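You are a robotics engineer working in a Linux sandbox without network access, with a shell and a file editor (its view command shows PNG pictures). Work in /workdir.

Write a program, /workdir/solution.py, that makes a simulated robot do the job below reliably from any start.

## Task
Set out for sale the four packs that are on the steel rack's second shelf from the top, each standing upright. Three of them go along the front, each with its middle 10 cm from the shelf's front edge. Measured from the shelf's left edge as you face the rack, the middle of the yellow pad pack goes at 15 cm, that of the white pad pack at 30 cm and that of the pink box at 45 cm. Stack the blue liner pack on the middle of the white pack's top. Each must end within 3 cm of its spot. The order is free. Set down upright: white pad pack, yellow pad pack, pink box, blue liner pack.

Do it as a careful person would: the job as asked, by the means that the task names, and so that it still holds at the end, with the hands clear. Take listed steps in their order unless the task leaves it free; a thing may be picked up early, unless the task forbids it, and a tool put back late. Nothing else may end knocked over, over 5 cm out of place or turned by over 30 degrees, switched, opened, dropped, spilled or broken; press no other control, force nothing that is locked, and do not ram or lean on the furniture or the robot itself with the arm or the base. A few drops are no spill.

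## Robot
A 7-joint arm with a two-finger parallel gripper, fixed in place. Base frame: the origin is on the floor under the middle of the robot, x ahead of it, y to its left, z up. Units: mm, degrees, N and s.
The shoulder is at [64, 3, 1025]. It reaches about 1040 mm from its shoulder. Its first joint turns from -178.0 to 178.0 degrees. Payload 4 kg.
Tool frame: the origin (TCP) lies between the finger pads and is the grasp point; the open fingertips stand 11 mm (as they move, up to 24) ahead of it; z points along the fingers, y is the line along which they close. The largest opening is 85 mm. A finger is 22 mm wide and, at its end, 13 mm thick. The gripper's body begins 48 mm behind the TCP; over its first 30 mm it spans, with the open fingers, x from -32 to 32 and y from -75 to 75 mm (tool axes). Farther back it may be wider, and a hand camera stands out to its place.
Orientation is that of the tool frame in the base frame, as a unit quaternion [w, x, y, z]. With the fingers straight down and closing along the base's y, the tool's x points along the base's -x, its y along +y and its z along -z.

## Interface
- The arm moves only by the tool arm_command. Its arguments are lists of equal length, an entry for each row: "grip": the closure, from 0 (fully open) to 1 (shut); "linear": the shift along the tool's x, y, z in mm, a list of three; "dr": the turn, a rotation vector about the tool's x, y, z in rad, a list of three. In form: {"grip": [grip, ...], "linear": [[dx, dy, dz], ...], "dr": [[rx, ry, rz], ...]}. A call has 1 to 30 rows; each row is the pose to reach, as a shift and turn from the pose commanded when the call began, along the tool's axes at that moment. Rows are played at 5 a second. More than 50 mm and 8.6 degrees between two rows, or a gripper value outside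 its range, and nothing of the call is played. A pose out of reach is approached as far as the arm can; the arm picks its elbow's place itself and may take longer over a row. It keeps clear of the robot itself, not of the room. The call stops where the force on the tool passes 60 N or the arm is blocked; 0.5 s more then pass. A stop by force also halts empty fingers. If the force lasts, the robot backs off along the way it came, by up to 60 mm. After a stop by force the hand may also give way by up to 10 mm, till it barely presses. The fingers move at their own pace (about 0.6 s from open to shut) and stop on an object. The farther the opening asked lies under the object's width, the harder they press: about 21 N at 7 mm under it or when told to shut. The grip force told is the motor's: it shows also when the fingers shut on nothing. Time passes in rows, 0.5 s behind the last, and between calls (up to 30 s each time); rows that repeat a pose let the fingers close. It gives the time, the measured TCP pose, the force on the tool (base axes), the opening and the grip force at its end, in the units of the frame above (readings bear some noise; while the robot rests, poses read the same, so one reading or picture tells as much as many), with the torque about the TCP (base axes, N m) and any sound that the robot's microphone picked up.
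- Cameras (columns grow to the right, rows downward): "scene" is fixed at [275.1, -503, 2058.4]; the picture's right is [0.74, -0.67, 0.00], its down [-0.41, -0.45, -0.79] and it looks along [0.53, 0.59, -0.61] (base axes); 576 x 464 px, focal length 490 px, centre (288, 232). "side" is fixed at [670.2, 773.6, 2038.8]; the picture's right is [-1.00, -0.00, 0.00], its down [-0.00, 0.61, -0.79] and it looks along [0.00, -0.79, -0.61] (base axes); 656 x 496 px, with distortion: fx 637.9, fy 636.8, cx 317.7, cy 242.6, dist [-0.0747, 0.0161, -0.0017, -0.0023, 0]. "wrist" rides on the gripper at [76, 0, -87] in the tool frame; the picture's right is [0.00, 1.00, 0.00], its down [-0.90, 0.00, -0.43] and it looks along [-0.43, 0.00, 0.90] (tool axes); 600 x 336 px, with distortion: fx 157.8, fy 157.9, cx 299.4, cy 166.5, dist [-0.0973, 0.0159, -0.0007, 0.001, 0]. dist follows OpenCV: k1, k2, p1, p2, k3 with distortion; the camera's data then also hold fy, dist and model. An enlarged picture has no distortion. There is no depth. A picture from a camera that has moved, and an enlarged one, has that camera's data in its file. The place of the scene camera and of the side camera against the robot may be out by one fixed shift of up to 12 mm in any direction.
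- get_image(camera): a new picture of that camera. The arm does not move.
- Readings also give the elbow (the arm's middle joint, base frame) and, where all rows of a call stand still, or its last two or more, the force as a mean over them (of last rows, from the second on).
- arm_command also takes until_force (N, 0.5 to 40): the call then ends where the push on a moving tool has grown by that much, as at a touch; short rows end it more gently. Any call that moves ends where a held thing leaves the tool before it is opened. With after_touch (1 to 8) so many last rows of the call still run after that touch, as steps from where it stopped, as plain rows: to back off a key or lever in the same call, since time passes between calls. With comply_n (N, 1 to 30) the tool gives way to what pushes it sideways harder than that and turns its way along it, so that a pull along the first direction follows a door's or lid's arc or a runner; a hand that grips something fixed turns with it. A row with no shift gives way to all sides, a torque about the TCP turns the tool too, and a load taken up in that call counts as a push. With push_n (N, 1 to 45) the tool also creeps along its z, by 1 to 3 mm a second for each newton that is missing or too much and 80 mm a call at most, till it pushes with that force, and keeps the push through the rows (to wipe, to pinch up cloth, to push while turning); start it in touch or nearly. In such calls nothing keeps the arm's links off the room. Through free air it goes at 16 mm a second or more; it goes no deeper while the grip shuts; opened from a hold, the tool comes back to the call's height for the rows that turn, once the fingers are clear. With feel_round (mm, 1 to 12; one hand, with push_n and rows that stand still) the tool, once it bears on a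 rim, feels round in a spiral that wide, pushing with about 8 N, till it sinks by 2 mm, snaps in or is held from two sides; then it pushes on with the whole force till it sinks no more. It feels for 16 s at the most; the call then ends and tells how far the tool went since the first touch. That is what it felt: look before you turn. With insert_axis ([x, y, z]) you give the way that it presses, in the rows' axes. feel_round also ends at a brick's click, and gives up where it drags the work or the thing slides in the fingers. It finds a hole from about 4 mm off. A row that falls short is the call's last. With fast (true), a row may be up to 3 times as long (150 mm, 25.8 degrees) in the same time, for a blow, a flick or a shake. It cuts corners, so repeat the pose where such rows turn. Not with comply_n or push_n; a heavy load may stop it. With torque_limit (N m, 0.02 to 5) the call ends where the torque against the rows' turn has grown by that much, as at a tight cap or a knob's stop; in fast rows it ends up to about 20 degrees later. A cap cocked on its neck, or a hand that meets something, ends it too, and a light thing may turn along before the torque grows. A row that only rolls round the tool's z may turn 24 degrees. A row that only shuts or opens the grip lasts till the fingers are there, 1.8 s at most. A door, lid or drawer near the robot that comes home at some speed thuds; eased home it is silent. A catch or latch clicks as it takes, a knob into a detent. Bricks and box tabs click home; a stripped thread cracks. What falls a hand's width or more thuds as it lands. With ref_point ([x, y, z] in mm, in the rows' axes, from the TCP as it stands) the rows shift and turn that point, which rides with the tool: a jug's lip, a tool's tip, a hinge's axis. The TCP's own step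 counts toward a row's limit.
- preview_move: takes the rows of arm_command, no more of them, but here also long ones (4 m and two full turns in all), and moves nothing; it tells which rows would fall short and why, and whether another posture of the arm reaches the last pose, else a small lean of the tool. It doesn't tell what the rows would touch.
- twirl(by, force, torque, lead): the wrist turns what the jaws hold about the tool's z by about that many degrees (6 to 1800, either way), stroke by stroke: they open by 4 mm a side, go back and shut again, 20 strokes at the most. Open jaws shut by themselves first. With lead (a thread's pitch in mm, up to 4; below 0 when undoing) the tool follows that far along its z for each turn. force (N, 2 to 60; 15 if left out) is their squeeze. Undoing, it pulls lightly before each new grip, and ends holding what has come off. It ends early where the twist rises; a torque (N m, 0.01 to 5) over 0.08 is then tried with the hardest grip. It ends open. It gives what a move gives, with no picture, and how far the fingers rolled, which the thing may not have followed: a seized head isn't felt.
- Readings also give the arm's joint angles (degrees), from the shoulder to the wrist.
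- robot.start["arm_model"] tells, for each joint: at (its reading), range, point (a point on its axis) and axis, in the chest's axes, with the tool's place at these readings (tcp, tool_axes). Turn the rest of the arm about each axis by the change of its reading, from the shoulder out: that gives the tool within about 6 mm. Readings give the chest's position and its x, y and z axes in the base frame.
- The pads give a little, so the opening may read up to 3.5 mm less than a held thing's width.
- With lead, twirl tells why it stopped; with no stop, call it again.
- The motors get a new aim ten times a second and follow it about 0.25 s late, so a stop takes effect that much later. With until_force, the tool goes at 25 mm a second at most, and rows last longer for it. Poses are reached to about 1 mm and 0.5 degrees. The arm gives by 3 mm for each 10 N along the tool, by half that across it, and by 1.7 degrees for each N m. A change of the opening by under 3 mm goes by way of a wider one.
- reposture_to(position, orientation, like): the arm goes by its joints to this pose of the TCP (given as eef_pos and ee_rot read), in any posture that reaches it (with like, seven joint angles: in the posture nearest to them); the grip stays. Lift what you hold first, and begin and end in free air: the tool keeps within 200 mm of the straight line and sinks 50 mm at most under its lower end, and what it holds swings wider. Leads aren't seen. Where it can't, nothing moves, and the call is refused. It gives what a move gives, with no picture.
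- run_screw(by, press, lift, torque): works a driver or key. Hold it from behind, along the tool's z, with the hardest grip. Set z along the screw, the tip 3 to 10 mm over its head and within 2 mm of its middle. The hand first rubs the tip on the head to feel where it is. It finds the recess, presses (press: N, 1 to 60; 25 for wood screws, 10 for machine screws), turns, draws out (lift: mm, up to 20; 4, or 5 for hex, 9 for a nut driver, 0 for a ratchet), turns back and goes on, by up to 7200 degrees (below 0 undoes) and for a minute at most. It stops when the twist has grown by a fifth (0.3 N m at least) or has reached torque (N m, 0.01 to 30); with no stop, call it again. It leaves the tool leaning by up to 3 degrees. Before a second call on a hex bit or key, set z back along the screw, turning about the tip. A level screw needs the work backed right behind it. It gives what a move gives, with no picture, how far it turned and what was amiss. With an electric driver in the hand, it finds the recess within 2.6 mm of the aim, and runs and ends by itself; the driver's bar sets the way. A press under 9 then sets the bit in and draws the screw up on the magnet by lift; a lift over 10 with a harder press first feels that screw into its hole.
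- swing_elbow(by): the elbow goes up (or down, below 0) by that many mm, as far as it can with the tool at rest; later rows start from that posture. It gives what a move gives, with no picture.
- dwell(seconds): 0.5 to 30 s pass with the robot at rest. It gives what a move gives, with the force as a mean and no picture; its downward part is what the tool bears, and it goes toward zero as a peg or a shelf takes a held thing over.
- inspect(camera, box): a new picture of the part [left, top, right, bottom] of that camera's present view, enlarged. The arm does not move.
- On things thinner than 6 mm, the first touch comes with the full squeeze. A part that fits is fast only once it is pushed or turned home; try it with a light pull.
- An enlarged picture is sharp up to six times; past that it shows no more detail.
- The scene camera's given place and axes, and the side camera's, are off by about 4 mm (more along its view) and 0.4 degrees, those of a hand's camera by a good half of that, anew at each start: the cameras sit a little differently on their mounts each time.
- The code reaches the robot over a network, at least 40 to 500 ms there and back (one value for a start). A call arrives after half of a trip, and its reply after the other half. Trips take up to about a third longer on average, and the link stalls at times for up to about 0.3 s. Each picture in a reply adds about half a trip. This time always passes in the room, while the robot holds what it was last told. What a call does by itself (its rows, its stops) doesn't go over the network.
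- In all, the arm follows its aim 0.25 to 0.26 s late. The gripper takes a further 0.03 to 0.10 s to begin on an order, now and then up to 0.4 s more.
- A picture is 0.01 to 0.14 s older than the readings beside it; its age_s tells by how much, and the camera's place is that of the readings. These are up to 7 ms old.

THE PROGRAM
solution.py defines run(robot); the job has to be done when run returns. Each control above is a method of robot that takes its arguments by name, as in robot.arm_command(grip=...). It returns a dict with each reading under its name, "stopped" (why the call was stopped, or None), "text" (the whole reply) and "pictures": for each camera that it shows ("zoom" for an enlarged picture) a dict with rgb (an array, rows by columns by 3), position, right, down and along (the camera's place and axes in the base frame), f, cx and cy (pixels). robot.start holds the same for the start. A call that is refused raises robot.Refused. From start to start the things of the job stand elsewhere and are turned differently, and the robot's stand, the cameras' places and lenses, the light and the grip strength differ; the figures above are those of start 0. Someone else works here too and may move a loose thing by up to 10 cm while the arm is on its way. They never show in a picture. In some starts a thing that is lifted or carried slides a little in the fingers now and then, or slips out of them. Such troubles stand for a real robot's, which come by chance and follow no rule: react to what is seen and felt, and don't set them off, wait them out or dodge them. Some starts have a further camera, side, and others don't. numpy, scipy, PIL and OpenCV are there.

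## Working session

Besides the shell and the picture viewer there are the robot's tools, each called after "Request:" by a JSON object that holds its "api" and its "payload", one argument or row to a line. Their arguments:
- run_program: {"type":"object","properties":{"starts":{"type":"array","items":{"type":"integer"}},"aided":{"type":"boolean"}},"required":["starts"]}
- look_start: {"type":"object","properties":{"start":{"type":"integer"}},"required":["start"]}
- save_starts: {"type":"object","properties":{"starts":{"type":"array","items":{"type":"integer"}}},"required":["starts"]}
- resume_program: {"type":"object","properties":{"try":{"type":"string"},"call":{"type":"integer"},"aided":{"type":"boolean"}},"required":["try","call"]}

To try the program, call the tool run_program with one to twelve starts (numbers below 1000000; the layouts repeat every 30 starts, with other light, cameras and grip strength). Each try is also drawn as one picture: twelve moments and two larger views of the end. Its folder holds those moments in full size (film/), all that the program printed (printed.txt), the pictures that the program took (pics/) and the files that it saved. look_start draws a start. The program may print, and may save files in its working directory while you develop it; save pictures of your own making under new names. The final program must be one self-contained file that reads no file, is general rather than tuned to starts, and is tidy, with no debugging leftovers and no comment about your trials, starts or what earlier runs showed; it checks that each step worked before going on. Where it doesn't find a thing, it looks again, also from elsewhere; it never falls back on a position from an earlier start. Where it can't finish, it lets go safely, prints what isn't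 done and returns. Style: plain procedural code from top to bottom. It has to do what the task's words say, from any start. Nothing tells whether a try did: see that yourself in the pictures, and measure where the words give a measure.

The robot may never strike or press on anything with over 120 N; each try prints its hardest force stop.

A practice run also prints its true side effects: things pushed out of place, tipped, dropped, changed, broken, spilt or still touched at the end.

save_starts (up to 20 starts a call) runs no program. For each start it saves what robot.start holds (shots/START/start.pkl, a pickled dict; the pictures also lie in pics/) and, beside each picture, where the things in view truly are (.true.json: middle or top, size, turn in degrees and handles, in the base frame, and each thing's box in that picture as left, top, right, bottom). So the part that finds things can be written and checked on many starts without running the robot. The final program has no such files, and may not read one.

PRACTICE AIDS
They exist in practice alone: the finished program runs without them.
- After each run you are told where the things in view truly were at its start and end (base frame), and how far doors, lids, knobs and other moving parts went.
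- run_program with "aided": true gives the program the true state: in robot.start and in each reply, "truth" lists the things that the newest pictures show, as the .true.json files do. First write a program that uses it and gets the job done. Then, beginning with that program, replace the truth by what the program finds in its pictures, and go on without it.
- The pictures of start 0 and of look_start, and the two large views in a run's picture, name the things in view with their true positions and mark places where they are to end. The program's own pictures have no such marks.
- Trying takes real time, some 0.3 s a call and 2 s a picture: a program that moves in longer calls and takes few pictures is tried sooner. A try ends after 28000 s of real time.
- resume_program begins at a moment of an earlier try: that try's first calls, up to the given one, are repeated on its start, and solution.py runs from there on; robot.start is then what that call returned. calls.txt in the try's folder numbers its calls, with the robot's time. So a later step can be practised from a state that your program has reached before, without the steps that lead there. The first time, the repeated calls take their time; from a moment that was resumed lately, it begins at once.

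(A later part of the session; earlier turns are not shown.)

```bash
cd /workdir; sed -n 830,1212p solution.py
```

```text
        tips = track[:, :3] + turn_z(track[:, 3]) @ [x, y, 0] - 14 * inward
        tips = np.vstack([tips[0] - 30 * inward[0], tips, tips[-1] - 22 * inward[-1]])
        for heading, (pitch, z) in product(range(-70, 71, 10), ((16, 46), (22, 40), (30, 33))):
            slant = np.degrees(np.arccos((inward @ turn_z(heading)[:, 0]).clip(-1, 1))).max()
            if slant < (45 if y else 88) and not (y and z > 40) and abs(spin * distance) < 75:
                ways.append(backed(np.c_[tips + [0, 0, z], np.full((len(tips), 2), (heading, pitch))], 14))
                tracks.append(track)
                risky = y or name in ("white", "yellow")
                costs.append((120 if risky else 60) + z + 0.4 * slant + 0.3 * distance)
    ways, tracks = np.array(ways), np.array(tracks)
    hand, reach = swept(s, ways, 0)
    load = carried(pack_balls(name), tracks[:, 1:, :3].reshape(-1, 3), turn_z(tracks[:, 1:, 3].ravel()))
    load = load.reshape(len(ways), -1, 4) + [0, 0, LIFT, -6]
    cost = costs + price(reach, 0) + price(tracks[:, -1, 0] - 60, 0)
    return assess(s, name, "push", ways, tracks[:, -1], hand, load, cost)


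def goal_of(packs, name):
    if name != "blue":
        return np.array([*SPOT[name], 0, 0], float)
    white = packs["white"] if in_place(packs, "white") else goal_of(packs, "white")
    return white + [0, 0, SIZE["white"][2], 0]


def in_place(packs, name):
    if name == "blue" and not in_place(packs, "white"):
        return False
    return np.linalg.norm((packs[name] - goal_of(packs, name))[:3]) < TOLERANCE


def cached(s, make, name, *arrays):
    key = make, name, np.concatenate(arrays).tobytes()
    if key not in s.moves:
        s.moves[key] = make(s, name, *arrays)
    return s.moves[key]


def to_spot(s, name, start, goal):
    return transfers(s, name, start, goal, goal[3] + np.array([0, -1, 1]) * (10 if name == "blue" else 20))


def costs_among(packs, moves):
    return moves.cost + sum(pack_prices(moves, *item) for item in packs.items() if item[0] != moves.name)


def routes(s, packs, name):
    """A pack's carries to its spot, each with the cost of the push that it needs first."""
    goal = goal_of(packs, name)
    direct = cached(s, to_spot, name, packs[name], goal)
    found = [(0, direct)]
    if direct.cost.min() > BLOCKED and packs[name] is s.packs[name] and packs[name][2] == 0:
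        moves = cached(s, pushes, name, packs[name])
        costs = costs_among(packs, moves)
        for end in np.unique(moves.ends[moves.cost < BLOCKED], axis=0):
            later = cached(s, to_spot, name, end, goal)
            if later.cost.min() < BLOCKED:
                found.append((costs[np.all(moves.ends == end, 1)].min() + 150, later))
    return sorted(found, key=lambda route: route[0] + route[1].cost.min())[:3]


def outlook(s, packs):
    """The cost of taking the packs to their spots in the best order, with what is in their way."""
    goals = {name: goal_of(packs, name) for name in packs if not in_place(packs, name)}
    ways = {name: routes(s, packs, name) for name in goals}

    @cache
    def cost(name, placed):
        scene = {**packs, **{other: goals[other] for other in placed}}
        return min(first + costs_among(scene, moves).min() for first, moves in ways[name])

    orders = [order for order in permutations(goals)
              if "white" not in goals or order.index("white") < order.index("blue")]
    return min(sum(cost(name, frozenset(order[:k])) for k, name in enumerate(order)) for order in orders)


def choices(packs, moves):
    """The cheapest clear move for each distinct outcome."""
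    cost, best = costs_among(packs, moves), {}
    for k in np.argsort(cost)[:np.sum(cost < BLOCKED)]:
        best.setdefault(tuple(moves.ends[k]), SimpleNamespace(
            name=moves.name, kind=moves.kind, cost=cost[k], way=moves.ways[k], end=moves.ends[k],
            before=packs, after={**packs, moves.name: moves.ends[k]}))
    return list(best.values())


def next_steps(s, packs):
    """Moves worth trying: a pack to its spot, and the parking and pushing that help a hindered one."""
    now, steps = outlook(s, packs), []
    for name, pose in packs.items():
        if name == "white" and stacked(packs):
            continue
        if not in_place(packs, name) and (name != "blue" or in_place(packs, "white")):
            steps += choices(packs, cached(s, to_spot, name, pose, goal_of(packs, name)))[:1]
        if now < BLOCKED:
            continue
        ends = [np.array([*park, 0.0, 0]) for park in PARKS if np.linalg.norm(pose[:3] - [*park, 0]) > 30]
        ends = sorted(((outlook(s, {**packs, name: end}), end) for end in ends), key=lambda park: park[0])
        parked = (choices(packs, cached(s, transfers, name, pose, end, np.array([0, -25, 25])))
                  for left, end in ends if left < now - 100)
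        pushable = pose[2] == 0 and tuple(pose[:2]) not in PARKS and not in_place(packs, name)
        for helpers in (chain(*islice(filter(None, parked), 4)),
                        choices(packs, cached(s, pushes, name, pose)) if pushable else []):
            rated = [(outlook(s, step.after), step) for step in helpers]
            rated.sort(key=lambda pair: pair[0] + pair[1].cost)
            steps += [step for left, step in rated if left < now - 30][:2]
    return steps


def missing(packs):
    return [name for name in SIZE if not in_place(packs, name)]


def search(s):
    """Search best first for moves that set the packs out, or as many of them as can be."""
    s.moves, seen = {}, set()
    best = SimpleNamespace(steps=[], packs=dict(s.packs), spent=0, left=0)
    queue = [best]
    while queue and missing(best.packs) and len(seen) < 50:
        queue.sort(key=lambda node: -node.spent - 1.2 * node.left)
        node = queue.pop()
        key = np.round(np.array(list(node.packs.values())) / 12).astype(int).tobytes()
        if key in seen:
            continue
        seen.add(key)
        best = min(best, node, key=lambda node: (len(missing(node.packs)), node.spent))
        for step in next_steps(s, node.packs):
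            queue.append(SimpleNamespace(steps=node.steps + [step], packs=step.after,
                                         spent=node.spent + step.cost, left=outlook(s, step.after)))
    s.moves = {}
    return best


def make_plan(s):
    """The steps to take, with less room to spare where the usual margins leave no way."""
    for slack in (0, 3, 6):
        s.slack = slack
        plan = search(s)
        if not missing(plan.packs):
            break
    s.slack += 2  # a step stays good when a closer look finds its pack a little aside
    return plan.steps


# ---------------------------------------------------------------- looking

def photograph(s, box):
    picture = s.robot.inspect(camera="wrist", box=box)["pictures"]["zoom"]
    return dict(picture, position=picture["position"] + s.mount_error @ camera_axes(picture))


def alike(pose, other):
    return np.linalg.norm((pose - other)[:3]) < 14 and abs(wrap(pose[3] - other[3], 180)) < 14


def has_moved(view, name, known, pose):
    """Whether a view speaks against a pack's known pose, or for the nearby pose that fits it best."""
    if alike(known, pose):
        return False
    match, share = agreement(view, name, known)
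    if match < 0.3 and share > 0.4:
        return True
    match, share = agreement(view, name, pose)
    old, new = (overlap(view, name, pack_shape(name), place)[0].sum() for place in (known, pose))
    return match > 0.8 and share > 0.65 and 15 < np.linalg.norm((pose - known)[:3]) < 140 and old < 0.85 * new


def see(s, focus=None, box=NEAR_VIEW):
    """Measure one pack from a new picture; others that are not as they were come into doubt.

    A measurement counts once it is borne out by what was expected or by a sighting from elsewhere."""
    view = read_view(s, photograph(s, box))
    for name in SIZE:
        covered = name == "white" and name in s.packs and stacked(s.packs)
        if covered and agreement(view, name, s.packs[name])[0] > 0.7:
            pose = s.packs[name]  # enough shows to bear its pose out, too little to measure it anew
        else:
            pose = max((locate(view, name, level) for level in LEVELS[name]), key=lambda fit: fit[1])[0]
        match, share = agreement(view, name, pose)
        clear = (match > GOOD_MATCH[name] and share > (0.25 if covered else 0.45)
                 and np.linalg.norm(pose[:3] - view["position"]) < 480)
        borne_out = any(alike(pose, earlier) and np.linalg.norm(view["position"] - eye) > 25
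                        for earlier, eye in s.sightings[name])
        if name == focus and clear and borne_out:
            expect(s, name, pose)
            s.doubt.discard(name)
            continue
        if name not in s.doubt and not (name == focus and clear):
            if s.alarms[name] >= 2 or not has_moved(view, name, s.packs[name], pose):
                continue
            s.alarms[name] += 1
        s.doubt.add(name)
        if match > 0.45 and share > 0.2:
            s.packs[name] = pose
            s.sightings[name].append((pose, view["position"]))


def expect(s, name, pose):
    s.packs[name], s.sightings[name] = pose, [(pose, np.inf)]


def hover_at(s, name, slant=0):
    hover(s, look_pose(s, *s.packs[name][:2] - [30, 0], slant))


def clear_doubts(s):
    """Look at each doubtful pack from close by, and from elsewhere if that does not settle it."""
    looks, places = dict.fromkeys(SIZE, 0), cycle((-130, -650, -400))
    while s.doubt:
        name = min(s.doubt, key=lambda name: (looks[name], list(SIZE).index(name)))
        looks[name] += 1
        if looks[name] > 11:
            raise Trouble("not found standing upright: " + ", ".join(sorted(s.doubt)))
        if name in s.packs and looks[name] % 3:
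            hover_at(s, name, 0 if looks[name] == 1 else 25 * (-1) ** looks[name])
            see(s, name)
        else:
            hover(s, look_pose(s, 60, next(places)))
            see(s, box=WIDE_VIEW)


def look_for_rack(robot):
    """The rack's pose from the scene camera, or from the side camera if that one is surer."""
    found = []
    for camera in [camera for camera in ("scene", "side") if camera in robot.start["pictures"]] * 2:
        height, width = robot.start["pictures"][camera]["rgb"].shape[:2]
        found.append(find_rack(robot.inspect(camera=camera, box=[0, 0, width, height])["pictures"]["zoom"]))
        rack, score = max(found, key=lambda pair: pair[1])
        if score > 160:
            break
    if score < 140:
        raise Trouble("the rack was not found")
    return rack


def get_ready(s):
    """Bring the hand before the shelf, and measure the rack and the hand's camera from there."""
    start, wrist = s.robot.start, s.robot.start["pictures"]["wrist"]
    s.rack = look_for_rack(s.robot)
    shy_away(s)
    if not unfold(s, look_pose(s, 20, -450)):
        raise Trouble("the arm found no way to the front of the shelf")
    pictures = []
    for y in (-450, -250):
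        travel(s, look_pose(s, 70, y))
        pictures += [photograph(s, box) for box in (WIDE_VIEW, [150, 60, 450, 225])]
    s.mount_error = mount_error(start, pictures[1::2])
    for picture in pictures:
        picture["position"] = picture["position"] + s.mount_error @ camera_axes(picture)
    s.rack, score = refine_rack(s.rack, pictures)
    if score < 400:
        raise Trouble("the hand's camera does not see the rack where it was expected")
    place = wrist["position"] + s.mount_error @ camera_axes(wrist) - start["eef_pos"]
    s.camera = place @ measured_axes(start), camera_axes(wrist) @ measured_axes(start)


# ---------------------------------------------------------------- handling the packs

def approach(s, step):
    """Go to where the hand waits before a step, and look; the step made exact, or None."""
    for attempt in range(4):
        if attempt == 0:
            hover_at(s, step.name)
        else:
            travel(s, step.way[0] if step.kind == "carry" else backed(step.way[0], 45))
        see(s, step.name)
        if s.doubt:
            return None
        start = s.packs[step.name]
        if step.kind == "push":
            moves = pushes(s, step.name, start)
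        else:
            moves = transfers(s, step.name, start, step.end, step.end[3:])
        moves.cost = moves.cost + 0.5 * np.abs(moves.ways - step.way).max(1).sum(1)
        again = choices(s.packs, moves)
        if not again:
            return None
        shift, step = np.abs(again[0].way[0] - step.way[0]).max(), again[0]
        if attempt and shift < 12:
            return step
    return None


def set_down(s, place):
    """Lower the held pack till it stands."""
    if not move(s, place + [0, 0, 4, 0, 0], step=2, until_force=5):
        move(s, place - [0, 0, 10, 0, 0], step=1, until_force=3)


def carry(s, step):
    """Grasp a pack, carry it along the step's way, set it down and draw the hand back."""
    before, pick, *path, place, _ = step.way
    move(s, before, step=10)
    if move(s, pick, step=8, until_force=6):
        move(s, before, step=10)
        raise Trouble(f"the fingers met something at the {step.name} pack")
    open_to(s, SIZE[step.name][1] - SQUEEZE[step.name])
    stopped = move(s, path, step=15) if holds(s) else "the grasp missed"
    if holds(s):
        if stopped:
            leg = np.linalg.norm(between(np.array([path]), 10)[0] - tool_pose(s), axis=1).argmin() // 10
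            move(s, path[leg::-1], step=10)
        set_down(s, pick if stopped else place)
    elif not stopped:
        stopped = "it slipped out"
    here = tool_pose(s)
    expect(s, step.name, np.r_[here[:2], 0, here[3]] if stopped else step.end)
    open_to(s, 85)
    move(s, backed(here, STAND_OFF), step=10)
    if stopped:
        raise Trouble(f"the {step.name} pack did not arrive: {stopped}")


def push(s, step):
    """Turn or shift a pack with the shut fingertips."""
    open_to(s, 0)
    stopped = move(s, step.way[:-1], step=5, until_force=6)
    move(s, backed(tool_pose(s), 15) + (step.way[-1] - step.way[-2]), step=10)
    expect(s, step.name, step.end)
    hover_at(s, step.name)
    if stopped:
        raise Trouble(f"the push on the {step.name} pack was stopped: {stopped}")


def undone(s):
    return [name for name in SIZE if name in s.doubt or "white" in s.doubt and name == "blue"
            or not in_place(s.packs, name)]


def work(s):
    """Look, plan and move a pack, until a last look finds all four on their spots."""
    see(s, box=WIDE_VIEW)
    plan = []
    for _ in range(30):
        clear_doubts(s)
        if not undone(s):
            s.doubt = set(SIZE)
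            clear_doubts(s)
            if not undone(s):
                return
        if not plan or not all(alike(s.packs[name], pose) for name, pose in plan[0].before.items()):
            plan = make_plan(s)
        if not plan:
            raise Trouble("no clear move is left")
        planned = plan.pop(0)
        try:
            step = approach(s, planned)
            if step is None:
                plan = []
                continue
            (carry if step.kind == "carry" else push)(s, step)
        except Trouble as trouble:
            print(f"Trying again, as {trouble}.")
            s.failures.append(planned.way[1])
            plan = []
        s.alarms = dict.fromkeys(SIZE, 0)
        s.doubt.add(planned.name)
        see(s, planned.name)


def withdraw(s):
    """Set down whatever is still held, and take the hand out of the shelf."""
    if holds(s):
        move(s, tool_pose(s) - [0, 0, 130, 0, 0], step=3, until_force=3)
        open_to(s, 85)
    hover(s, look_pose(s, 20, -300))


def run(robot):
    start = robot.start
    s = SimpleNamespace(robot=robot, reading=start, arm=read_arm(start), random=np.random.default_rng(0),
                        aim=(np.array(start["eef_pos"]), measured_axes(start)), grip=0,
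                        mount_error=np.zeros(3), grasps={name: grasp_places(name) for name in SIZE},
                        packs={}, sightings={name: [] for name in SIZE}, doubt=set(SIZE),
                        alarms=dict.fromkeys(SIZE, 0), failures=[])
    try:
        get_ready(s)
        try:
            work(s)
        finally:
            withdraw(s)
    except (Trouble, robot.Refused) as trouble:
        print(f"Stopping, as {trouble}.")
    print("Not on its spot: " + ", ".join(undone(s)) if undone(s) else "All four packs are set out.")
```

Request:
{"api": "run_program", "payload": {
  "starts": [94,97,98,99,100,101]
}}

```text
start 94: the program ran to its end; ended at 345 s after 123 calls; force stops 0; side effects: none; picture: runs/041_start94/film.png
truly, at the start (base frame, mm): white pad pack middle [722.0, 85.0, 1424.0], turned 0.0 degrees; yellow pad pack middle [734.0, -129.0, 1431.0], turned 0.0 degrees; pink tampon box middle [707.0, -308.0, 1427.0], turned -160.0 degrees; blue liner pack middle [839.0, -226.0, 1418.0], turned 7.0 degrees; upper tea carton flap middle [721.0, -233.0, 929.0], turned to 41.9 degrees (shut 0.0, open 140.0)
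truly, at the end (base frame, mm): white pad pack middle [703.0, 2.0, 1423.0]; third shelf's left panel top [858.0, -55.0, 1377.0], turned -90.0 degrees; yellow pad pack middle [700.0, 154.0, 1430.0]; pink tampon box middle [703.0, -152.0, 1427.0]; blue liner pack middle [703.0, 1.0, 1509.0]
truly, parts that move: upper tea carton flap turns from 0 (shut) to 140 (open) degrees: 41.9 at the start, 41.9 to 41.9 on the way, 41.9 at the end
All four packs are set out.

start 97: the program ran to its end; ended at 372 s after 149 calls; force stops 0; side effects: none; picture: runs/041_start97/film.png
truly, at the start (base frame, mm): white pad pack middle [511.0, 167.0, 1424.0], turned 0.0 degrees; third shelf's left panel top [658.0, -55.0, 1377.0], turned -90.0 degrees; yellow pad pack middle [485.0, -151.0, 1431.0], turned 0.0 degrees; pink tampon box middle [485.0, -316.0, 1427.0], turned 84.0 degrees; blue liner pack middle [654.0, -241.0, 1418.0], turned -161.0 degrees; black night pad pack middle [645.0, 29.0, 933.0], turned -74.0 degrees; bagged cloth pack middle [662.0, 42.0, 912.0], turned -61.0 degrees; black night pad pack middle [664.0, -62.0, 938.0], turned -81.0 degrees; blue tissue multipack middle [654.0, 38.0, 861.0], turned -88.0 degrees; upper tea carton flap middle [521.0, -233.0, 929.0], turned to 41.9 degrees (shut 0.0, open 140.0)
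truly, at the end (base frame, mm): white pad pack middle [504.0, 3.0, 1423.0]; third shelf's left panel top [658.0, -55.0, 1377.0], turned -90.0 degrees; yellow pad pack middle [502.0, 153.0, 1430.0]; pink tampon box middle [502.0, -150.0, 1427.0]; blue liner pack middle [505.0, 6.0, 1508.0]
truly, parts that move: upper tea carton flap turns from 0 (shut) to 140 (open) degrees: 41.9 at the start, 41.9 to 41.9 on the way, 41.9 at the end
All four packs are set out.

start 98: the program ran to its end; ended at 340 s after 120 calls; force stops 0; side effects: none; picture: runs/041_start98/film.png
truly, at the start (base frame, mm): white pad pack middle [745.0, -168.0, 1424.0], turned -45.0 degrees; third shelf's left panel top [639.0, -434.0, 1377.0], turned -135.0 degrees; yellow pad pack middle [470.0, -375.0, 1431.0], turned -45.0 degrees; pink tampon box middle [349.0, -554.0, 1427.0], turned -78.0 degrees; blue liner pack middle [498.0, -597.0, 1418.0], turned 166.0 degrees
truly, at the end (base frame, mm): white pad pack middle [565.0, -287.0, 1423.0]; third shelf's left panel top [639.0, -434.0, 1377.0], turned -135.0 degrees; yellow pad pack middle [673.0, -184.0, 1430.0]; pink tampon box middle [460.0, -395.0, 1427.0]; blue liner pack middle [565.0, -286.0, 1509.0]
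All four packs are set out.

start 99: the program ran to its end; ended at 306 s after 116 calls; force stops 0; side effects: none; picture: runs/041_start99/film.png
truly, at the start (base frame, mm): white pad pack middle [571.0, -248.0, 1424.0], turned -45.0 degrees; third shelf's left panel top [497.0, -505.0, 1377.0], turned -135.0 degrees; yellow pad pack middle [309.0, -432.0, 1431.0], turned -45.0 degrees; pink tampon box middle [249.0, -532.0, 1427.0], turned -59.0 degrees; blue liner pack middle [367.0, -627.0, 1418.0], turned 132.0 degrees
truly, at the end (base frame, mm): white pad pack middle [424.0, -351.0, 1423.0]; third shelf's left panel top [497.0, -505.0, 1377.0], turned -135.0 degrees; yellow pad pack middle [535.0, -248.0, 1430.0]; pink tampon box middle [318.0, -461.0, 1427.0]; blue liner pack middle [427.0, -352.0, 1509.0]
All four packs are set out.

start 100: the program ran to its end; ended at 264 s after 98 calls; force stops 0; side effects: none; picture: runs/041_start100/film.png
truly, at the start (base frame, mm): white pad pack middle [507.0, 9.0, 1424.0], turned 0.0 degrees; third shelf's left panel top [658.0, -155.0, 1377.0], turned -90.0 degrees; yellow pad pack middle [509.0, -230.0, 1431.0], turned 0.0 degrees; pink tampon box middle [523.0, -438.0, 1427.0], turned 127.0 degrees; blue liner pack middle [660.0, -345.0, 1418.0], turned -18.0 degrees; black night pad pack middle [645.0, -71.0, 933.0], turned -74.0 degrees; upper tea carton flap middle [521.0, -333.0, 929.0], turned to 41.9 degrees (shut 0.0, open 140.0); black night pad pack middle [664.0, -162.0, 938.0], turned -81.0 degrees; bagged cloth pack middle [662.0, -58.0, 912.0], turned -61.0 degrees; black night pad pack middle [695.0, -205.0, 941.0], turned -95.0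 degrees; blue tissue multipack middle [654.0, -62.0, 861.0], turned -88.0 degrees; lower tea carton flap middle [521.0, -333.0, 821.0], turned to 86.0 degrees (shut 0.0, open 86.0)
truly, at the end (base frame, mm): white pad pack middle [502.0, -98.0, 1424.0]; third shelf's left panel top [658.0, -155.0, 1377.0], turned -90.0 degrees; yellow pad pack middle [503.0, 52.0, 1430.0]; pink tampon box middle [503.0, -246.0, 1427.0]; blue liner pack middle [506.0, -99.0, 1510.0]
truly, parts that move: upper tea carton flap turns from 0 (shut) to 140 (open) degrees: 41.9 at the start, 41.9 to 41.9 on the way, 41.9 at the end; lower tea carton flap turns from 0 (shut) to 86 (open) degrees: 86 at the start, 86 to 86 on the way, 86 at the end
All four packs are set out.

start 101: the program ran to its end; ended at 313 s after 114 calls; force stops 0; side effects: none; picture: runs/041_start101/film.png
truly, at the start (base frame, mm): white pad pack middle [747.0, 319.0, 1424.0], turned 0.0 degrees; third shelf's left panel top [858.0, 45.0, 1377.0], turned -90.0 degrees; yellow pad pack middle [689.0, -65.0, 1431.0], turned 0.0 degrees; pink tampon box middle [721.0, -176.0, 1427.0], turned -42.0 degrees; blue liner pack middle [871.0, -111.0, 1418.0], turned 175.0 degrees; upper tea carton flap middle [721.0, -133.0, 929.0], turned to 41.9 degrees (shut 0.0, open 140.0)
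truly, at the end (base frame, mm): white pad pack middle [701.0, 100.0, 1424.0]; third shelf's left panel top [858.0, 45.0, 1377.0], turned -90.0 degrees; yellow pad pack middle [706.0, 256.0, 1430.0]; pink tampon box middle [703.0, -50.0, 1427.0]; blue liner pack middle [706.0, 101.0, 1510.0]
truly, parts that move: upper tea carton flap turns from 0 (shut) to 140 (open) degrees: 41.9 at the start, 41.9 to 41.9 on the way, 41.9 at the end
All four packs are set out.
```

```bash
cd /workdir/dev; cat t_check.py; python t_check.py <<'E'
94 858 -55 -90 703 2 1423 700 154 1430 703 -152 1427 703 1 1509
97 658 -55 -90 504 3 1423 502 153 1430 502 -150 1427 505 6 1508
98 639 -434 -135 565 -287 1423 673 -184 1430 460 -395 1427 565 -286 1509
99 497 -505 -135 424 -351 1423 535 -248 1430 318 -461 1427 427 -352 1509
100 658 -155 -90 502 -98 1424 503 52 1430 503 -246 1427 506 -99 1510
101 858 45 -90 701 100 1424 706 256 1430 703 -50 1427 706 101 1510
E
cat x_state.py; sed -n 98,108p ../runs/040_start89/calls.txt | cut -c1-250; sed -n 86,94p ../runs/040_start92/calls.txt | cut -c1-250; cat ../runs/040_start92/printed.txt
```

```text
import sys,numpy as np
# start, panel x, y, turn, white xyz, yellow xyz, pink xyz, blue xyz  (copied from the "truly, at the end" lines)
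for l in sys.stdin:
    v=np.array(l.split(),float)
    if not len(v): continue
    a=np.radians(v[3]+90); R=np.array([[np.cos(a),-np.sin(a)],[np.sin(a),np.cos(a)]]); o=v[1:3]-R@[258,-355]
    w,y,p,b=v[4:].reshape(4,3)
    e=[np.linalg.norm(q[:2]-o-R@g) for q,g in ((w,(100,-300)),(y,(100,-150)),(p,(100,-450)))]+[np.linalg.norm(b[:2]-w[:2])]
    up=np.abs(np.array([w[2],y[2],p[2],b[2]])-[1424,1431,1427,1510]).max()
    print(int(v[0]),'off (w,y,p,b):',np.round(e).astype(int),'height off',int(up),'OK' if max(e)<30 and up<6 else 'FAIL')
94 off (w,y,p,b): [4 4 4 1] height off 1 OK
97 off (w,y,p,b): [5 4 2 3] height off 2 OK
98 off (w,y,p,b): [4 7 6 1] height off 1 OK
99 off (w,y,p,b): [3 5 1 3] height off 1 OK
100 off (w,y,p,b): [3 4 5 4] height off 1 OK
101 off (w,y,p,b): [1 8 3 5] height off 1 OK
import sys,pickle; sys.path.insert(0,'/workdir/dev')
from devtools import source
exec(source(['p0_head','p1_geometry','p2a_rack','p2b_packs','p3_motion','p4_plan','p5_run']))
np.set_printoptions(precision=0,suppress=True,linewidth=200)
def state(robot,f):
    D=pickle.load(open('/workdir/runs/'+f,'rb')); st=robot.start
    return SimpleNamespace(robot=robot,reading=st,arm=D['arm'],rack=D['rack'],packs=D['packs'],random=np.random.default_rng(0),aim=(np.array(st['eef_pos']),measured_axes(st)),grip=0)
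def show(s,tag):
    g=s.reading; p=tool_pose(s); e=to_shelf(s,g['elbow'])
    print(tag,g['clock'],'at',p,'q',np.array(g['joint angles']),'elb',e,e-elbows(s,p[None])[0][0],g['stopped'] or '')
98 252.8 s inspect
99 256.9 s arm_command
100 257.0 s inspect
101 259.6 s arm_command
102 263.4 s arm_command
103 265.4 s arm_command
104 266.8 s arm_command
105 269.2 s arm_command
106 269.3 s inspect
107 273.5 s arm_command
108 273.6 s inspect
86 215.9 s inspect
87 219.2 s arm_command
88 223.0 s arm_command
89 224.9 s arm_command
90 228.5 s arm_command
91 230.3 s arm_command
92 231.9 s arm_command
93 233.2 s arm_command
94 235.6 s arm_command
Trying again, as the pink pack did not arrive: it slipped out.
All four packs are set out.
```

View /workdir/runs/041_start99/film.png

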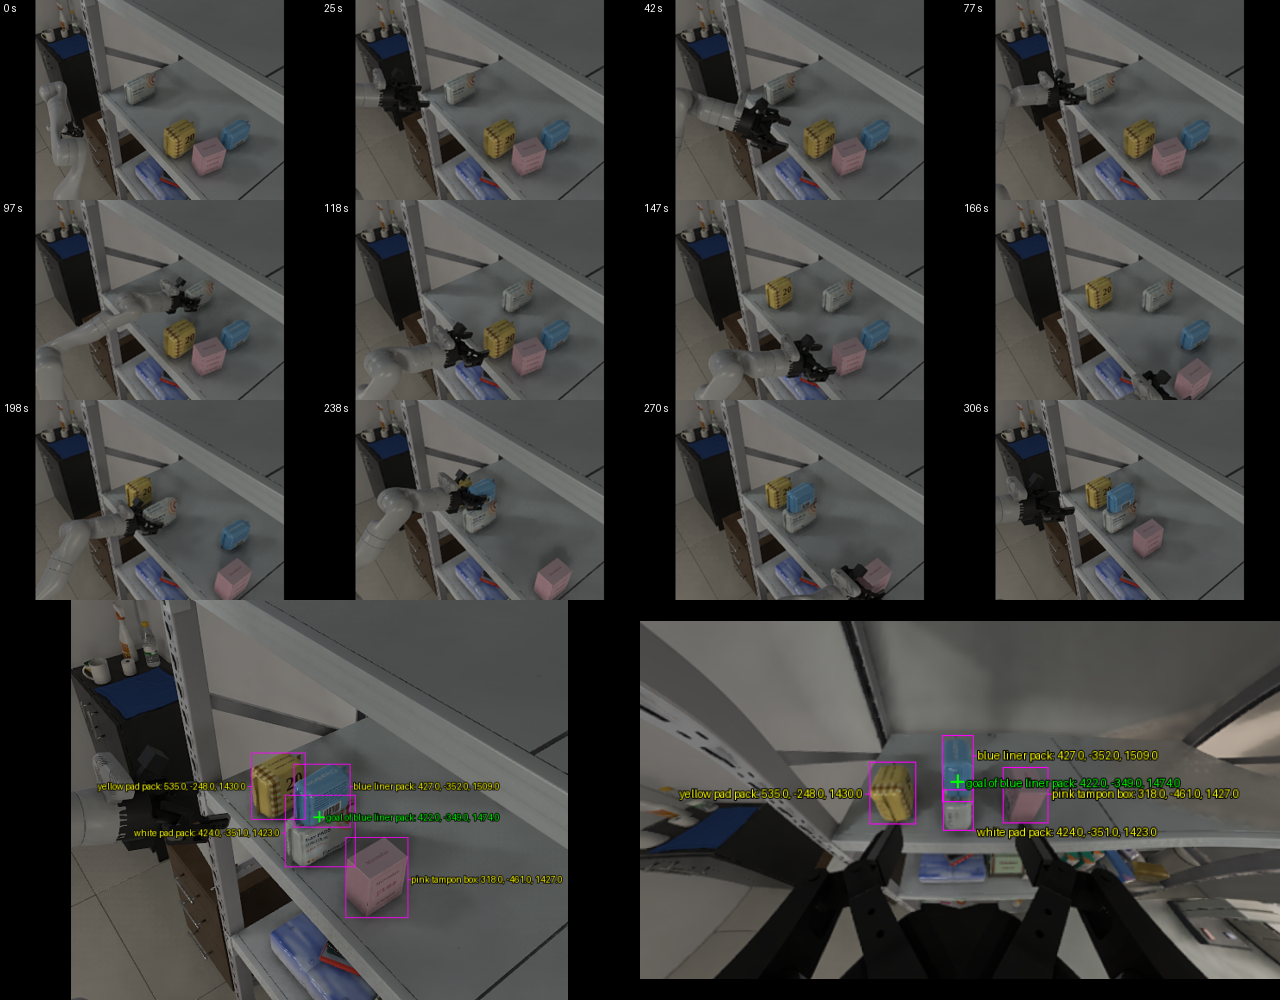

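```bash
cd /workdir; cat > solution.py <<'E'
import numpy as np
def run(robot):
    r = robot.start
    print("start", r["clock"], r["eef_pos"], "width", r["grip_width"], "force", r["grasp_force"], r["contact_force"], r["torque"])
    print(r["text"][:700])
    robot.inspect(camera="wrist", box=[100, 15, 500, 300])
    robot.get_image(camera="scene")
    for k in range(4):
        r = robot.dwell(seconds=0.5)
        print("dwell", r["clock"], "width", r["grip_width"], "force", r["grasp_force"], r["contact_force"])
E
```

```text
(no output)
```

Request:
{"api": "resume_program", "payload": {
  "try": "040_start89",
  "call": 103,
  "aided": true
}}

```text
start 89: the program ran to its end; ended at 268 s after 6 calls; force stops 0; side effects: pink box is still touched; picture: runs/042_start89/film.png
truly, at the start (base frame, mm): white pad pack middle [751.0, 331.0, 1424.0], turned 0.0 degrees; third shelf's left panel top [858.0, 45.0, 1377.0], turned -90.0 degrees; yellow pad pack middle [700.0, -67.0, 1431.0], turned 0.0 degrees; pink tampon box middle [704.0, -217.0, 1427.0], turned -24.0 degrees; blue liner pack middle [845.0, -128.0, 1418.0], turned 152.0 degrees; upper tea carton flap middle [721.0, -133.0, 929.0], turned to 41.9 degrees (shut 0.0, open 140.0)
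truly, at the end (base frame, mm): white pad pack middle [705.0, 99.0, 1423.0]; third shelf's left panel top [858.0, 45.0, 1377.0], turned -90.0 degrees; yellow pad pack middle [701.0, 251.0, 1430.0]; pink tampon box middle [705.0, -218.0, 1427.0]; blue liner pack middle [706.0, 99.0, 1508.0]; small green-edged price ticket middle [1093.0, -34.0, 1380.0]
truly, parts that move: upper tea carton flap turns from 0 (shut) to 140 (open) degrees: 41.9 at the start, 41.9 to 41.9 on the way, 41.9 at the end
start 263.4 [689.9, -211.3, 1436.3] width 51.9 force 7.6 [-0.6, 0.8, 0.7] [0.01, 0.02, 0.0]
clock: 263.4
eef_pos: [689.9, -211.3, 1436.3]
ee_rot: [0.118, 0.81, -0.177, 0.546]
contact_force: [-0.6, 0.8, 0.7]
mean force: [-0.15, 0.25, 0.76]
torque: [0.01, 0.02, 0.0]
grip_width: 51.9
grasp_force: 7.6
joint angles: [130.3, -14.9, 130.7, 57.6, 35.7, 47.7, -23.7]
elbow: [142.3, -70.5, 1432.3]
joints allow a turn about the tool's z of: [160.0, -210.0]
chest position: [-0.0, -0.1, 1024.6]
chest axes: [[1.0, 0.0, 0.0], [0.0, 1.0, 0.0], [0.0, 0.0, 1.0]]
dwell 264.8 width 51.9 force 7.5 [-0.4, 0.6, 1.4]
dwell 265.9 width 51.9 force 7.1 [-0.7, 0.7, 1.3]
dwell 267.0 width 51.9 force 7.0 [0.3, 0.5, 1.4]
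dwell 268.1 width 51.9 force 7.1 [-0.1, 1.6, 1.0]
```

Request:
{"api": "resume_program", "payload": {
  "try": "040_start92",
  "call": 90,
  "aided": true
}}

```text
start 92: the program ran to its end; ended at 232 s after 6 calls; force stops 0; side effects: pink box is still touched; picture: runs/043_start92/film.png
truly, at the start (base frame, mm): white pad pack middle [517.0, 182.0, 1424.0], turned 45.0 degrees; third shelf's left panel top [717.0, 144.0, 1377.0], turned -45.0 degrees; yellow pad pack middle [648.0, -45.0, 1431.0], turned 45.0 degrees; pink tampon box middle [782.0, -181.0, 1427.0], turned 69.0 degrees; blue liner pack middle [856.0, -16.0, 1418.0], turned -2.0 degrees; black night pad pack middle [648.0, 194.0, 933.0], turned -29.0 degrees; bagged cloth pack middle [651.0, 215.0, 912.0], turned -16.0 degrees; black night pad pack middle [726.0, 143.0, 938.0], turned -36.0 degrees; blue tissue multipack middle [648.0, 207.0, 861.0], turned -43.0 degrees; upper tea carton flap middle [746.0, -80.0, 929.0], turned to 41.9 degrees (shut 0.0, open 140.0)
truly, at the end (base frame, mm): white pad pack middle [567.0, 75.0, 1424.0]; third shelf's left panel top [717.0, 144.0, 1377.0], turned -45.0 degrees; yellow pad pack middle [459.0, 183.0, 1430.0]; pink tampon box middle [674.0, -32.0, 1443.0]; blue liner pack middle [856.0, -16.0, 1418.0], turned -2.0 degrees; small green-edged price ticket middle [938.0, 254.0, 1380.0]
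truly, parts that move: upper tea carton flap turns from 0 (shut) to 140 (open) degrees: 41.9 at the start, 41.9 to 41.9 on the way, 41.9 at the end
start 228.0 [665.7, -40.0, 1451.2] width 50.7 force 8.4 [-0.3, -0.3, -1.1] [0.0, 0.01, 0.02]
clock: 228.0
eef_pos: [665.7, -40.0, 1451.2]
ee_rot: [-0.249, 0.699, 0.289, 0.605]
contact_force: [-0.3, -0.3, -1.1]
torque: [0.0, 0.01, 0.02]
grip_width: 50.7
grasp_force: 8.4
joint angles: [-46.1, 24.6, -24.7, 51.4, -66.0, 74.4, 71.0]
elbow: [172.9, -128.3, 1411.1]
joints allow a turn about the tool's z of: [240.0, -110.0]
chest position: [0.1, 0.1, 1024.9]
chest axes: [[1.0, 0.0, 0.0], [0.0, 1.0, 0.0], [0.0, 0.0, 1.0]]
dwell 229.3 width 50.7 force 8.4 [0.3, 0.3, -0.3]
dwell 230.3 width 50.7 force 8.7 [-0.3, 0.1, -0.4]
dwell 231.4 width 50.7 force 8.5 [-0.5, -0.6, 0.0]
dwell 232.4 width 50.7 force 8.4 [-0.9, -0.2, -0.5]
```

```bash
cd /workdir; sed -n 92,150p runs/040_start92/calls.txt | awk '{printf "%s %s %s | ", $1,$2,$4; if (NR%6==0) print ""}'; echo; ls runs/040_start92 runs/040_start92/film; ls runs/040_start92/pics | tr '\n' ' '; echo; ls runs/040_start89/pics | tr '\n' ' '
```

```text
92 231.9 arm_command | 93 233.2 arm_command | 94 235.6 arm_command | 95 235.7 inspect | 96 240.1 arm_command | 97 242.2 reposture_to | 
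98 242.2 inspect | 99 246.0 arm_command | 100 246.1 inspect | 101 250.2 arm_command | 102 250.3 inspect | 103 253.7 arm_command | 
104 257.5 arm_command | 105 258.8 arm_command | 106 261.2 arm_command | 107 263.7 arm_command | 108 265.5 arm_command | 109 267.6 arm_command | 
110 270.1 arm_command | 111 271.2 arm_command | 112 273.6 arm_command | 113 273.6 inspect | 114 277.5 arm_command | 115 277.6 inspect | 
116 280.8 arm_command | 117 281.8 arm_command | 118 281.8 inspect | 119 284.1 arm_command | 120 287.9 arm_command | 121 289.5 arm_command | 
122 291.3 arm_command | 123 297.0 arm_command | 124 299.0 arm_command | 125 302.3 arm_command | 126 303.6 arm_command | 127 306.0 arm_command | 
128 306.1 inspect | 129 310.0 arm_command | 130 310.1 inspect | 131 316.2 arm_command | 132 317.4 arm_command | 133 318.4 arm_command | 
134 318.4 inspect | 135 321.3 arm_command | 136 325.1 arm_command | 137 326.9 arm_command | 138 329.1 arm_command | 139 332.4 arm_command | 
140 333.6 arm_command | 141 336.0 arm_command | 142 336.1 inspect | 143 340.1 arm_command | 144 341.6 reposture_to | 145 341.7 inspect | 
146 344.9 arm_command | 147 345.0 inspect | 148 349.1 arm_command | 149 350.9 reposture_to | 150 351.0 inspect | 
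runs/040_start92:
calls.txt
film
film.png
pics
printed.txt
solution.py

runs/040_start92/film:
00_0s.png
01_22s.png
02_63s.png
03_82s.png
04_109s.png
05_130s.png
06_157s.png
07_188s.png
08_223s.png
09_264s.png
10_316s.png
11_359s.png
000_scene.json 000_scene.png 000_side.json 000_side.png 000_wrist.json 000_wrist.png 001_zoom.json 001_zoom.png 009_zoom.json 009_zoom.png 010_zoom.json 010_zoom.png 012_zoom.json 012_zoom.png 013_zoom.json 013_zoom.png 014_zoom.json 014_zoom.png 017_zoom.json 017_zoom.png 019_zoom.json 019_zoom.png 022_zoom.json 022_zoom.png 024_zoom.json 024_zoom.png 028_zoom.json 028_zoom.png 031_zoom.json 031_zoom.png 044_zoom.json 044_zoom.png 049_zoom.json 049_zoom.png 052_zoom.json 052_zoom.png 062_zoom.json 062_zoom.png 066_zoom.json 066_zoom.png 068_zoom.json 068_zoom.png 080_zoom.json 080_zoom.png 082_zoom.json 082_zoom.png 085_zoom.json 085_zoom.png 087_zoom.json 087_zoom.png 099_zoom.json 099_zoom.png 101_zoom.json 101_zoom.png 104_zoom.json 104_zoom.png 107_zoom.json 107_zoom.png 109_zoom.json 109_zoom.png 120_zoom.json 120_zoom.png 123_zoom.json 123_zoom.png 125_zoom.json 125_zoom.png 128_zoom.json 128_zoom.png 140_zoom.json 140_zoom.png 142_zoom.json 142_zoom.png 146_zoom.json 146_zoom.png 157_zoom.json 157_zoom.png 159_zoom.json 159_zoom.png 164_zoom.json 164_zoom.png 173_zoom.json 173_zoom.png 176_zoom.json 176_zoom.png 178_zoom.json 178_zoom.png 181_zoom.json 181_zoom.png 185_zoom.json 185_zoom.png 
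000_scene.json 000_scene.png 000_side.json 000_side.png 000_wrist.json 000_wrist.png 001_zoom.json 001_zoom.png 007_zoom.json 007_zoom.png 008_zoom.json 008_zoom.png 010_zoom.json 010_zoom.png 011_zoom.json 011_zoom.png 012_zoom.json 012_zoom.png 017_zoom.json 017_zoom.png 020_zoom.json 020_zoom.png 022_zoom.json 022_zoom.png 025_zoom.json 025_zoom.png 028_zoom.json 028_zoom.png 031_zoom.json 031_zoom.png 034_zoom.json 034_zoom.png 037_zoom.json 037_zoom.png 044_zoom.json 044_zoom.png 047_zoom.json 047_zoom.png 049_zoom.json 049_zoom.png 064_zoom.json 064_zoom.png 067_zoom.json 067_zoom.png 069_zoom.json 069_zoom.png 072_zoom.json 072_zoom.png 074_zoom.json 074_zoom.png 076_zoom.json 076_zoom.png 087_zoom.json 087_zoom.png 090_zoom.json 090_zoom.png 092_zoom.json 092_zoom.png 104_zoom.json 104_zoom.png 106_zoom.json 106_zoom.png 110_zoom.json 110_zoom.png 120_zoom.json 120_zoom.png 123_zoom.json 123_zoom.png 125_zoom.json 125_zoom.png 132_zoom.json 132_zoom.png 134_zoom.json 134_zoom.png 136_zoom.json 136_zoom.png 138_zoom.json 138_zoom.png 149_zoom.json 149_zoom.png 151_zoom.json 151_zoom.png 153_zoom.json 153_zoom.png 159_zoom.json 159_zoom.png 161_zoom.json 161_zoom.png 
```

View /workdir/runs/040_start92/film.png

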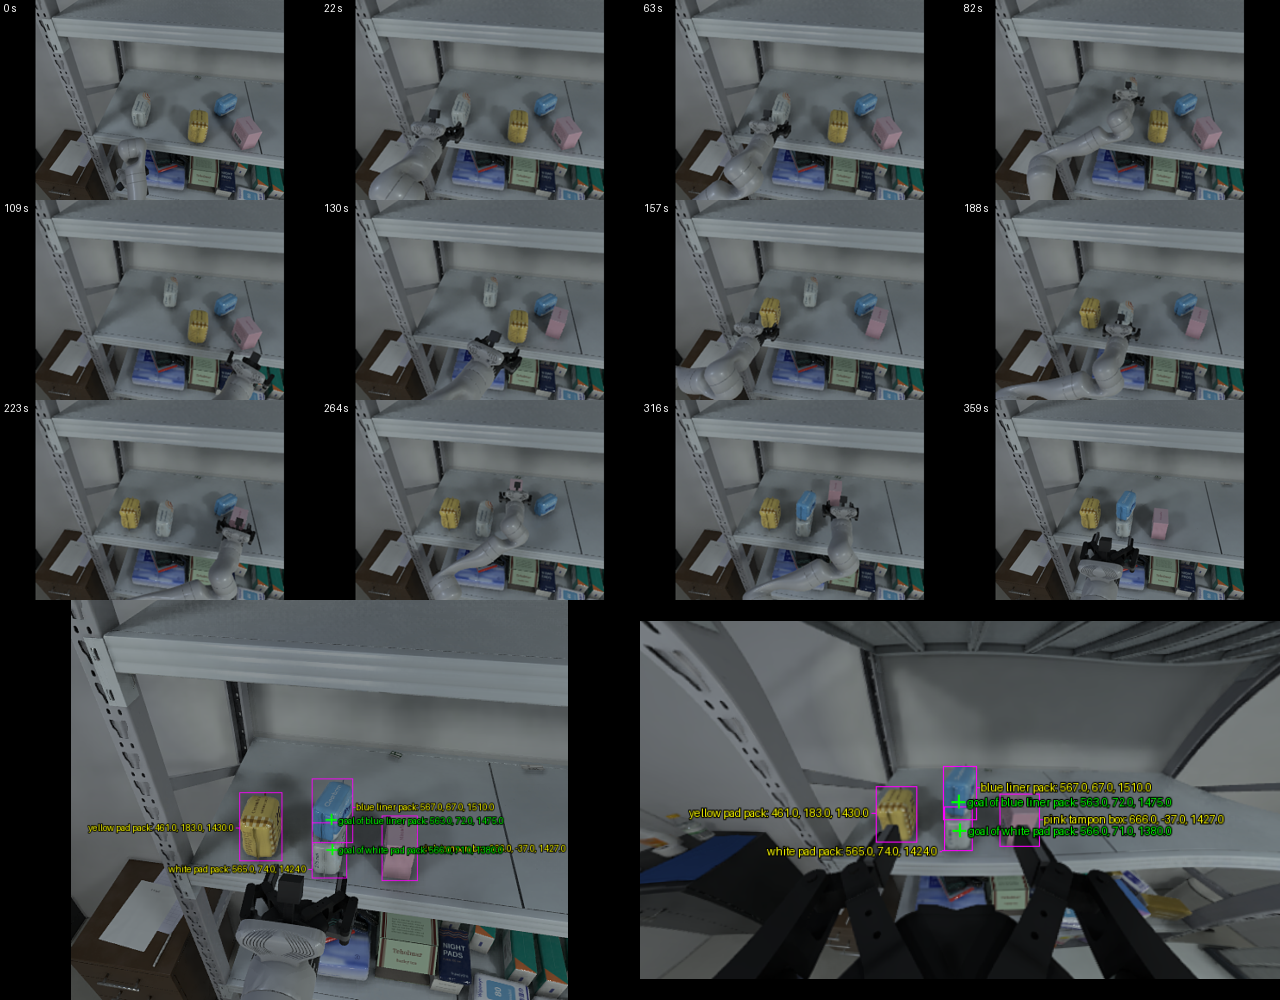

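Request:
{"api": "resume_program", "payload": {
  "try": "040_start92",
  "call": 139,
  "aided": true
}}

```text
start 92: the program ran to its end; ended at 333 s after 6 calls; force stops 0; side effects: pink box is still touched; picture: runs/044_start92/film.png
truly, at the start (base frame, mm): white pad pack middle [517.0, 182.0, 1424.0], turned 45.0 degrees; third shelf's left panel top [717.0, 144.0, 1377.0], turned -45.0 degrees; yellow pad pack middle [648.0, -45.0, 1431.0], turned 45.0 degrees; pink tampon box middle [782.0, -181.0, 1427.0], turned 69.0 degrees; blue liner pack middle [856.0, -16.0, 1418.0], turned -2.0 degrees; black night pad pack middle [648.0, 194.0, 933.0], turned -29.0 degrees; bagged cloth pack middle [651.0, 215.0, 912.0], turned -16.0 degrees; black night pad pack middle [726.0, 143.0, 938.0], turned -36.0 degrees; blue tissue multipack middle [648.0, 207.0, 861.0], turned -43.0 degrees; upper tea carton flap middle [746.0, -80.0, 929.0], turned to 41.9 degrees (shut 0.0, open 140.0)
truly, at the end (base frame, mm): white pad pack middle [567.0, 75.0, 1424.0]; third shelf's left panel top [717.0, 144.0, 1377.0], turned -45.0 degrees; yellow pad pack middle [459.0, 183.0, 1430.0]; pink tampon box middle [671.0, -30.0, 1443.0]; blue liner pack middle [569.0, 68.0, 1510.0]; small green-edged price ticket middle [938.0, 254.0, 1380.0]
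truly, parts that move: upper tea carton flap turns from 0 (shut) to 140 (open) degrees: 41.9 at the start, 41.9 to 41.9 on the way, 41.9 at the end
start 328.1 [663.7, -38.4, 1451.3] width 51.5 force 7.5 [-0.2, -0.3, -1.3] [0.01, 0.0, 0.03]
clock: 328.1
eef_pos: [663.7, -38.4, 1451.3]
ee_rot: [-0.253, 0.698, 0.288, 0.605]
contact_force: [-0.2, -0.3, -1.3]
torque: [0.01, 0.0, 0.03]
grip_width: 51.5
grasp_force: 7.5
joint angles: [-46.4, 24.3, -25.1, 52.1, -66.4, 74.4, 71.1]
elbow: [170.9, -128.3, 1411.1]
joints allow a turn about the tool's z of: [240.0, -100.0]
chest position: [0.1, 0.1, 1024.9]
chest axes: [[1.0, 0.0, 0.0], [0.0, 1.0, 0.0], [0.0, 0.0, 1.0]]
dwell 329.4 width 51.5 force 7.5 [0.5, 0.3, 0.1]
dwell 330.5 width 51.5 force 7.4 [0.0, -1.3, -0.9]
dwell 331.6 width 51.5 force 7.2 [0.1, 0.3, -0.4]
dwell 332.6 width 51.5 force 6.9 [-0.6, 0.7, -1.4]
```

```bash
cd /workdir; sed -n 40,125p runs/040_start89/calls.txt | awk '{printf "%s %s %s | ", $1,$2,$4; if (NR%6==0) print ""}'; echo; cat runs/040_start89/printed.txt; echo;  sed -n 30,90p runs/040_start92/calls.txt | awk '{printf "%s %s %s | ", $1,$2,$4; if (NR%6==0) print ""}'
```

```text
40 123.9 arm_command | 41 126.7 arm_command | 42 128.3 swing_elbow | 43 130.3 arm_command | 44 131.6 arm_command | 45 133.6 arm_command | 
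46 136.1 arm_command | 47 137.5 arm_command | 48 139.9 arm_command | 49 140.0 inspect | 50 145.3 arm_command | 51 145.4 inspect | 
52 149.5 arm_command | 53 149.6 inspect | 54 153.1 arm_command | 55 153.2 inspect | 56 156.2 arm_command | 57 156.3 inspect | 
58 160.1 arm_command | 59 160.2 inspect | 60 163.0 arm_command | 61 166.9 arm_command | 62 168.1 arm_command | 63 172.9 arm_command | 
64 174.9 arm_command | 65 177.5 arm_command | 66 178.7 arm_command | 67 181.1 arm_command | 68 181.2 inspect | 69 185.5 arm_command | 
70 185.6 inspect | 71 189.7 arm_command | 72 189.7 inspect | 73 193.2 arm_command | 74 197.0 arm_command | 75 198.4 arm_command | 
76 199.8 swing_elbow | 77 204.0 arm_command | 78 206.2 arm_command | 79 209.2 arm_command | 80 210.6 arm_command | 81 213.0 arm_command | 
82 213.1 inspect | 83 218.4 arm_command | 84 218.5 inspect | 85 222.9 arm_command | 86 224.1 arm_command | 87 224.2 inspect | 
88 226.9 arm_command | 89 230.7 arm_command | 90 232.1 arm_command | 91 238.7 arm_command | 92 240.7 arm_command | 93 243.6 arm_command | 
94 245.0 arm_command | 95 247.4 arm_command | 96 247.5 inspect | 97 252.7 arm_command | 98 252.8 inspect | 99 256.9 arm_command | 
100 257.0 inspect | 101 259.6 arm_command | 102 263.4 arm_command | 103 265.4 arm_command | 104 266.8 arm_command | 105 269.2 arm_command | 
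106 269.3 inspect | 107 273.5 arm_command | 108 273.6 inspect | 109 276.2 arm_command | 110 276.3 inspect | 111 280.8 arm_command | 
112 280.9 inspect | 113 283.4 arm_command | 114 287.2 arm_command | 115 288.6 arm_command | 116 292.2 arm_command | 117 294.5 arm_command | 
118 296.5 arm_command | 119 297.7 arm_command | 120 300.1 arm_command | 121 300.2 inspect | 122 304.7 arm_command | 123 304.8 inspect | 
124 307.9 arm_command | 125 308.0 inspect | 
Trying again, as the pink pack did not arrive: the grasp missed.
All four packs are set out.

30 76.9 arm_command | 31 79.3 arm_command | 32 82.0 arm_command | 33 83.4 arm_command | 34 85.8 arm_command | 35 85.8 inspect | 
36 93.2 arm_command | 37 95.9 reposture_to | 38 98.0 reposture_to | 39 98.1 inspect | 40 103.2 arm_command | 41 103.3 inspect | 
42 109.1 arm_command | 43 115.7 arm_command | 44 117.8 arm_command | 45 119.4 arm_command | 46 121.6 arm_command | 47 123.2 arm_command | 
48 123.2 inspect | 49 128.4 arm_command | 50 130.0 reposture_to | 51 130.0 inspect | 52 134.7 arm_command | 53 134.8 inspect | 
54 138.2 arm_command | 55 141.9 arm_command | 56 143.3 arm_command | 57 148.7 arm_command | 58 150.8 arm_command | 59 153.6 arm_command | 
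60 154.8 arm_command | 61 157.2 arm_command | 62 157.2 inspect | 63 162.3 arm_command | 64 162.4 inspect | 65 166.5 arm_command | 
66 166.5 inspect | 67 169.4 arm_command | 68 169.5 inspect | 69 172.5 arm_command | 70 176.3 arm_command | 71 177.7 arm_command | 
72 178.9 swing_elbow | 73 183.1 arm_command | 74 185.1 arm_command | 75 187.9 arm_command | 76 189.3 arm_command | 77 191.7 arm_command | 
78 191.7 inspect | 79 195.5 arm_command | 80 195.6 inspect | 81 200.2 arm_command | 82 200.2 inspect | 83 211.7 arm_command | 
84 211.8 inspect | 85 215.8 arm_command | 86 215.9 inspect | 87 219.2 arm_command | 88 223.0 arm_command | 89 224.9 arm_command | 
90 228.5 arm_command | 
```

```bash
cd /workdir; cat > solution.py <<'E'
import numpy as np
def run(robot):
    def grip(w, n=2):
        return robot.arm_command(grip=[1 - w / 85] * n, linear=[[0, 0, 0]] * n, dr=[[0, 0, 0]] * n)
    t = robot.start["clock"]
    for aim in (50,) * 40 + (46,) * 20:
        r = grip(aim); d = r["clock"] - t
        q = robot.dwell(seconds=0.5)
        print(aim, "took %.1f" % d, "w/f", r["grip_width"], r["grasp_force"], "later", q["grip_width"], q["grasp_force"])
        t = grip(85)["clock"]
E
```

```text
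(no output)
```

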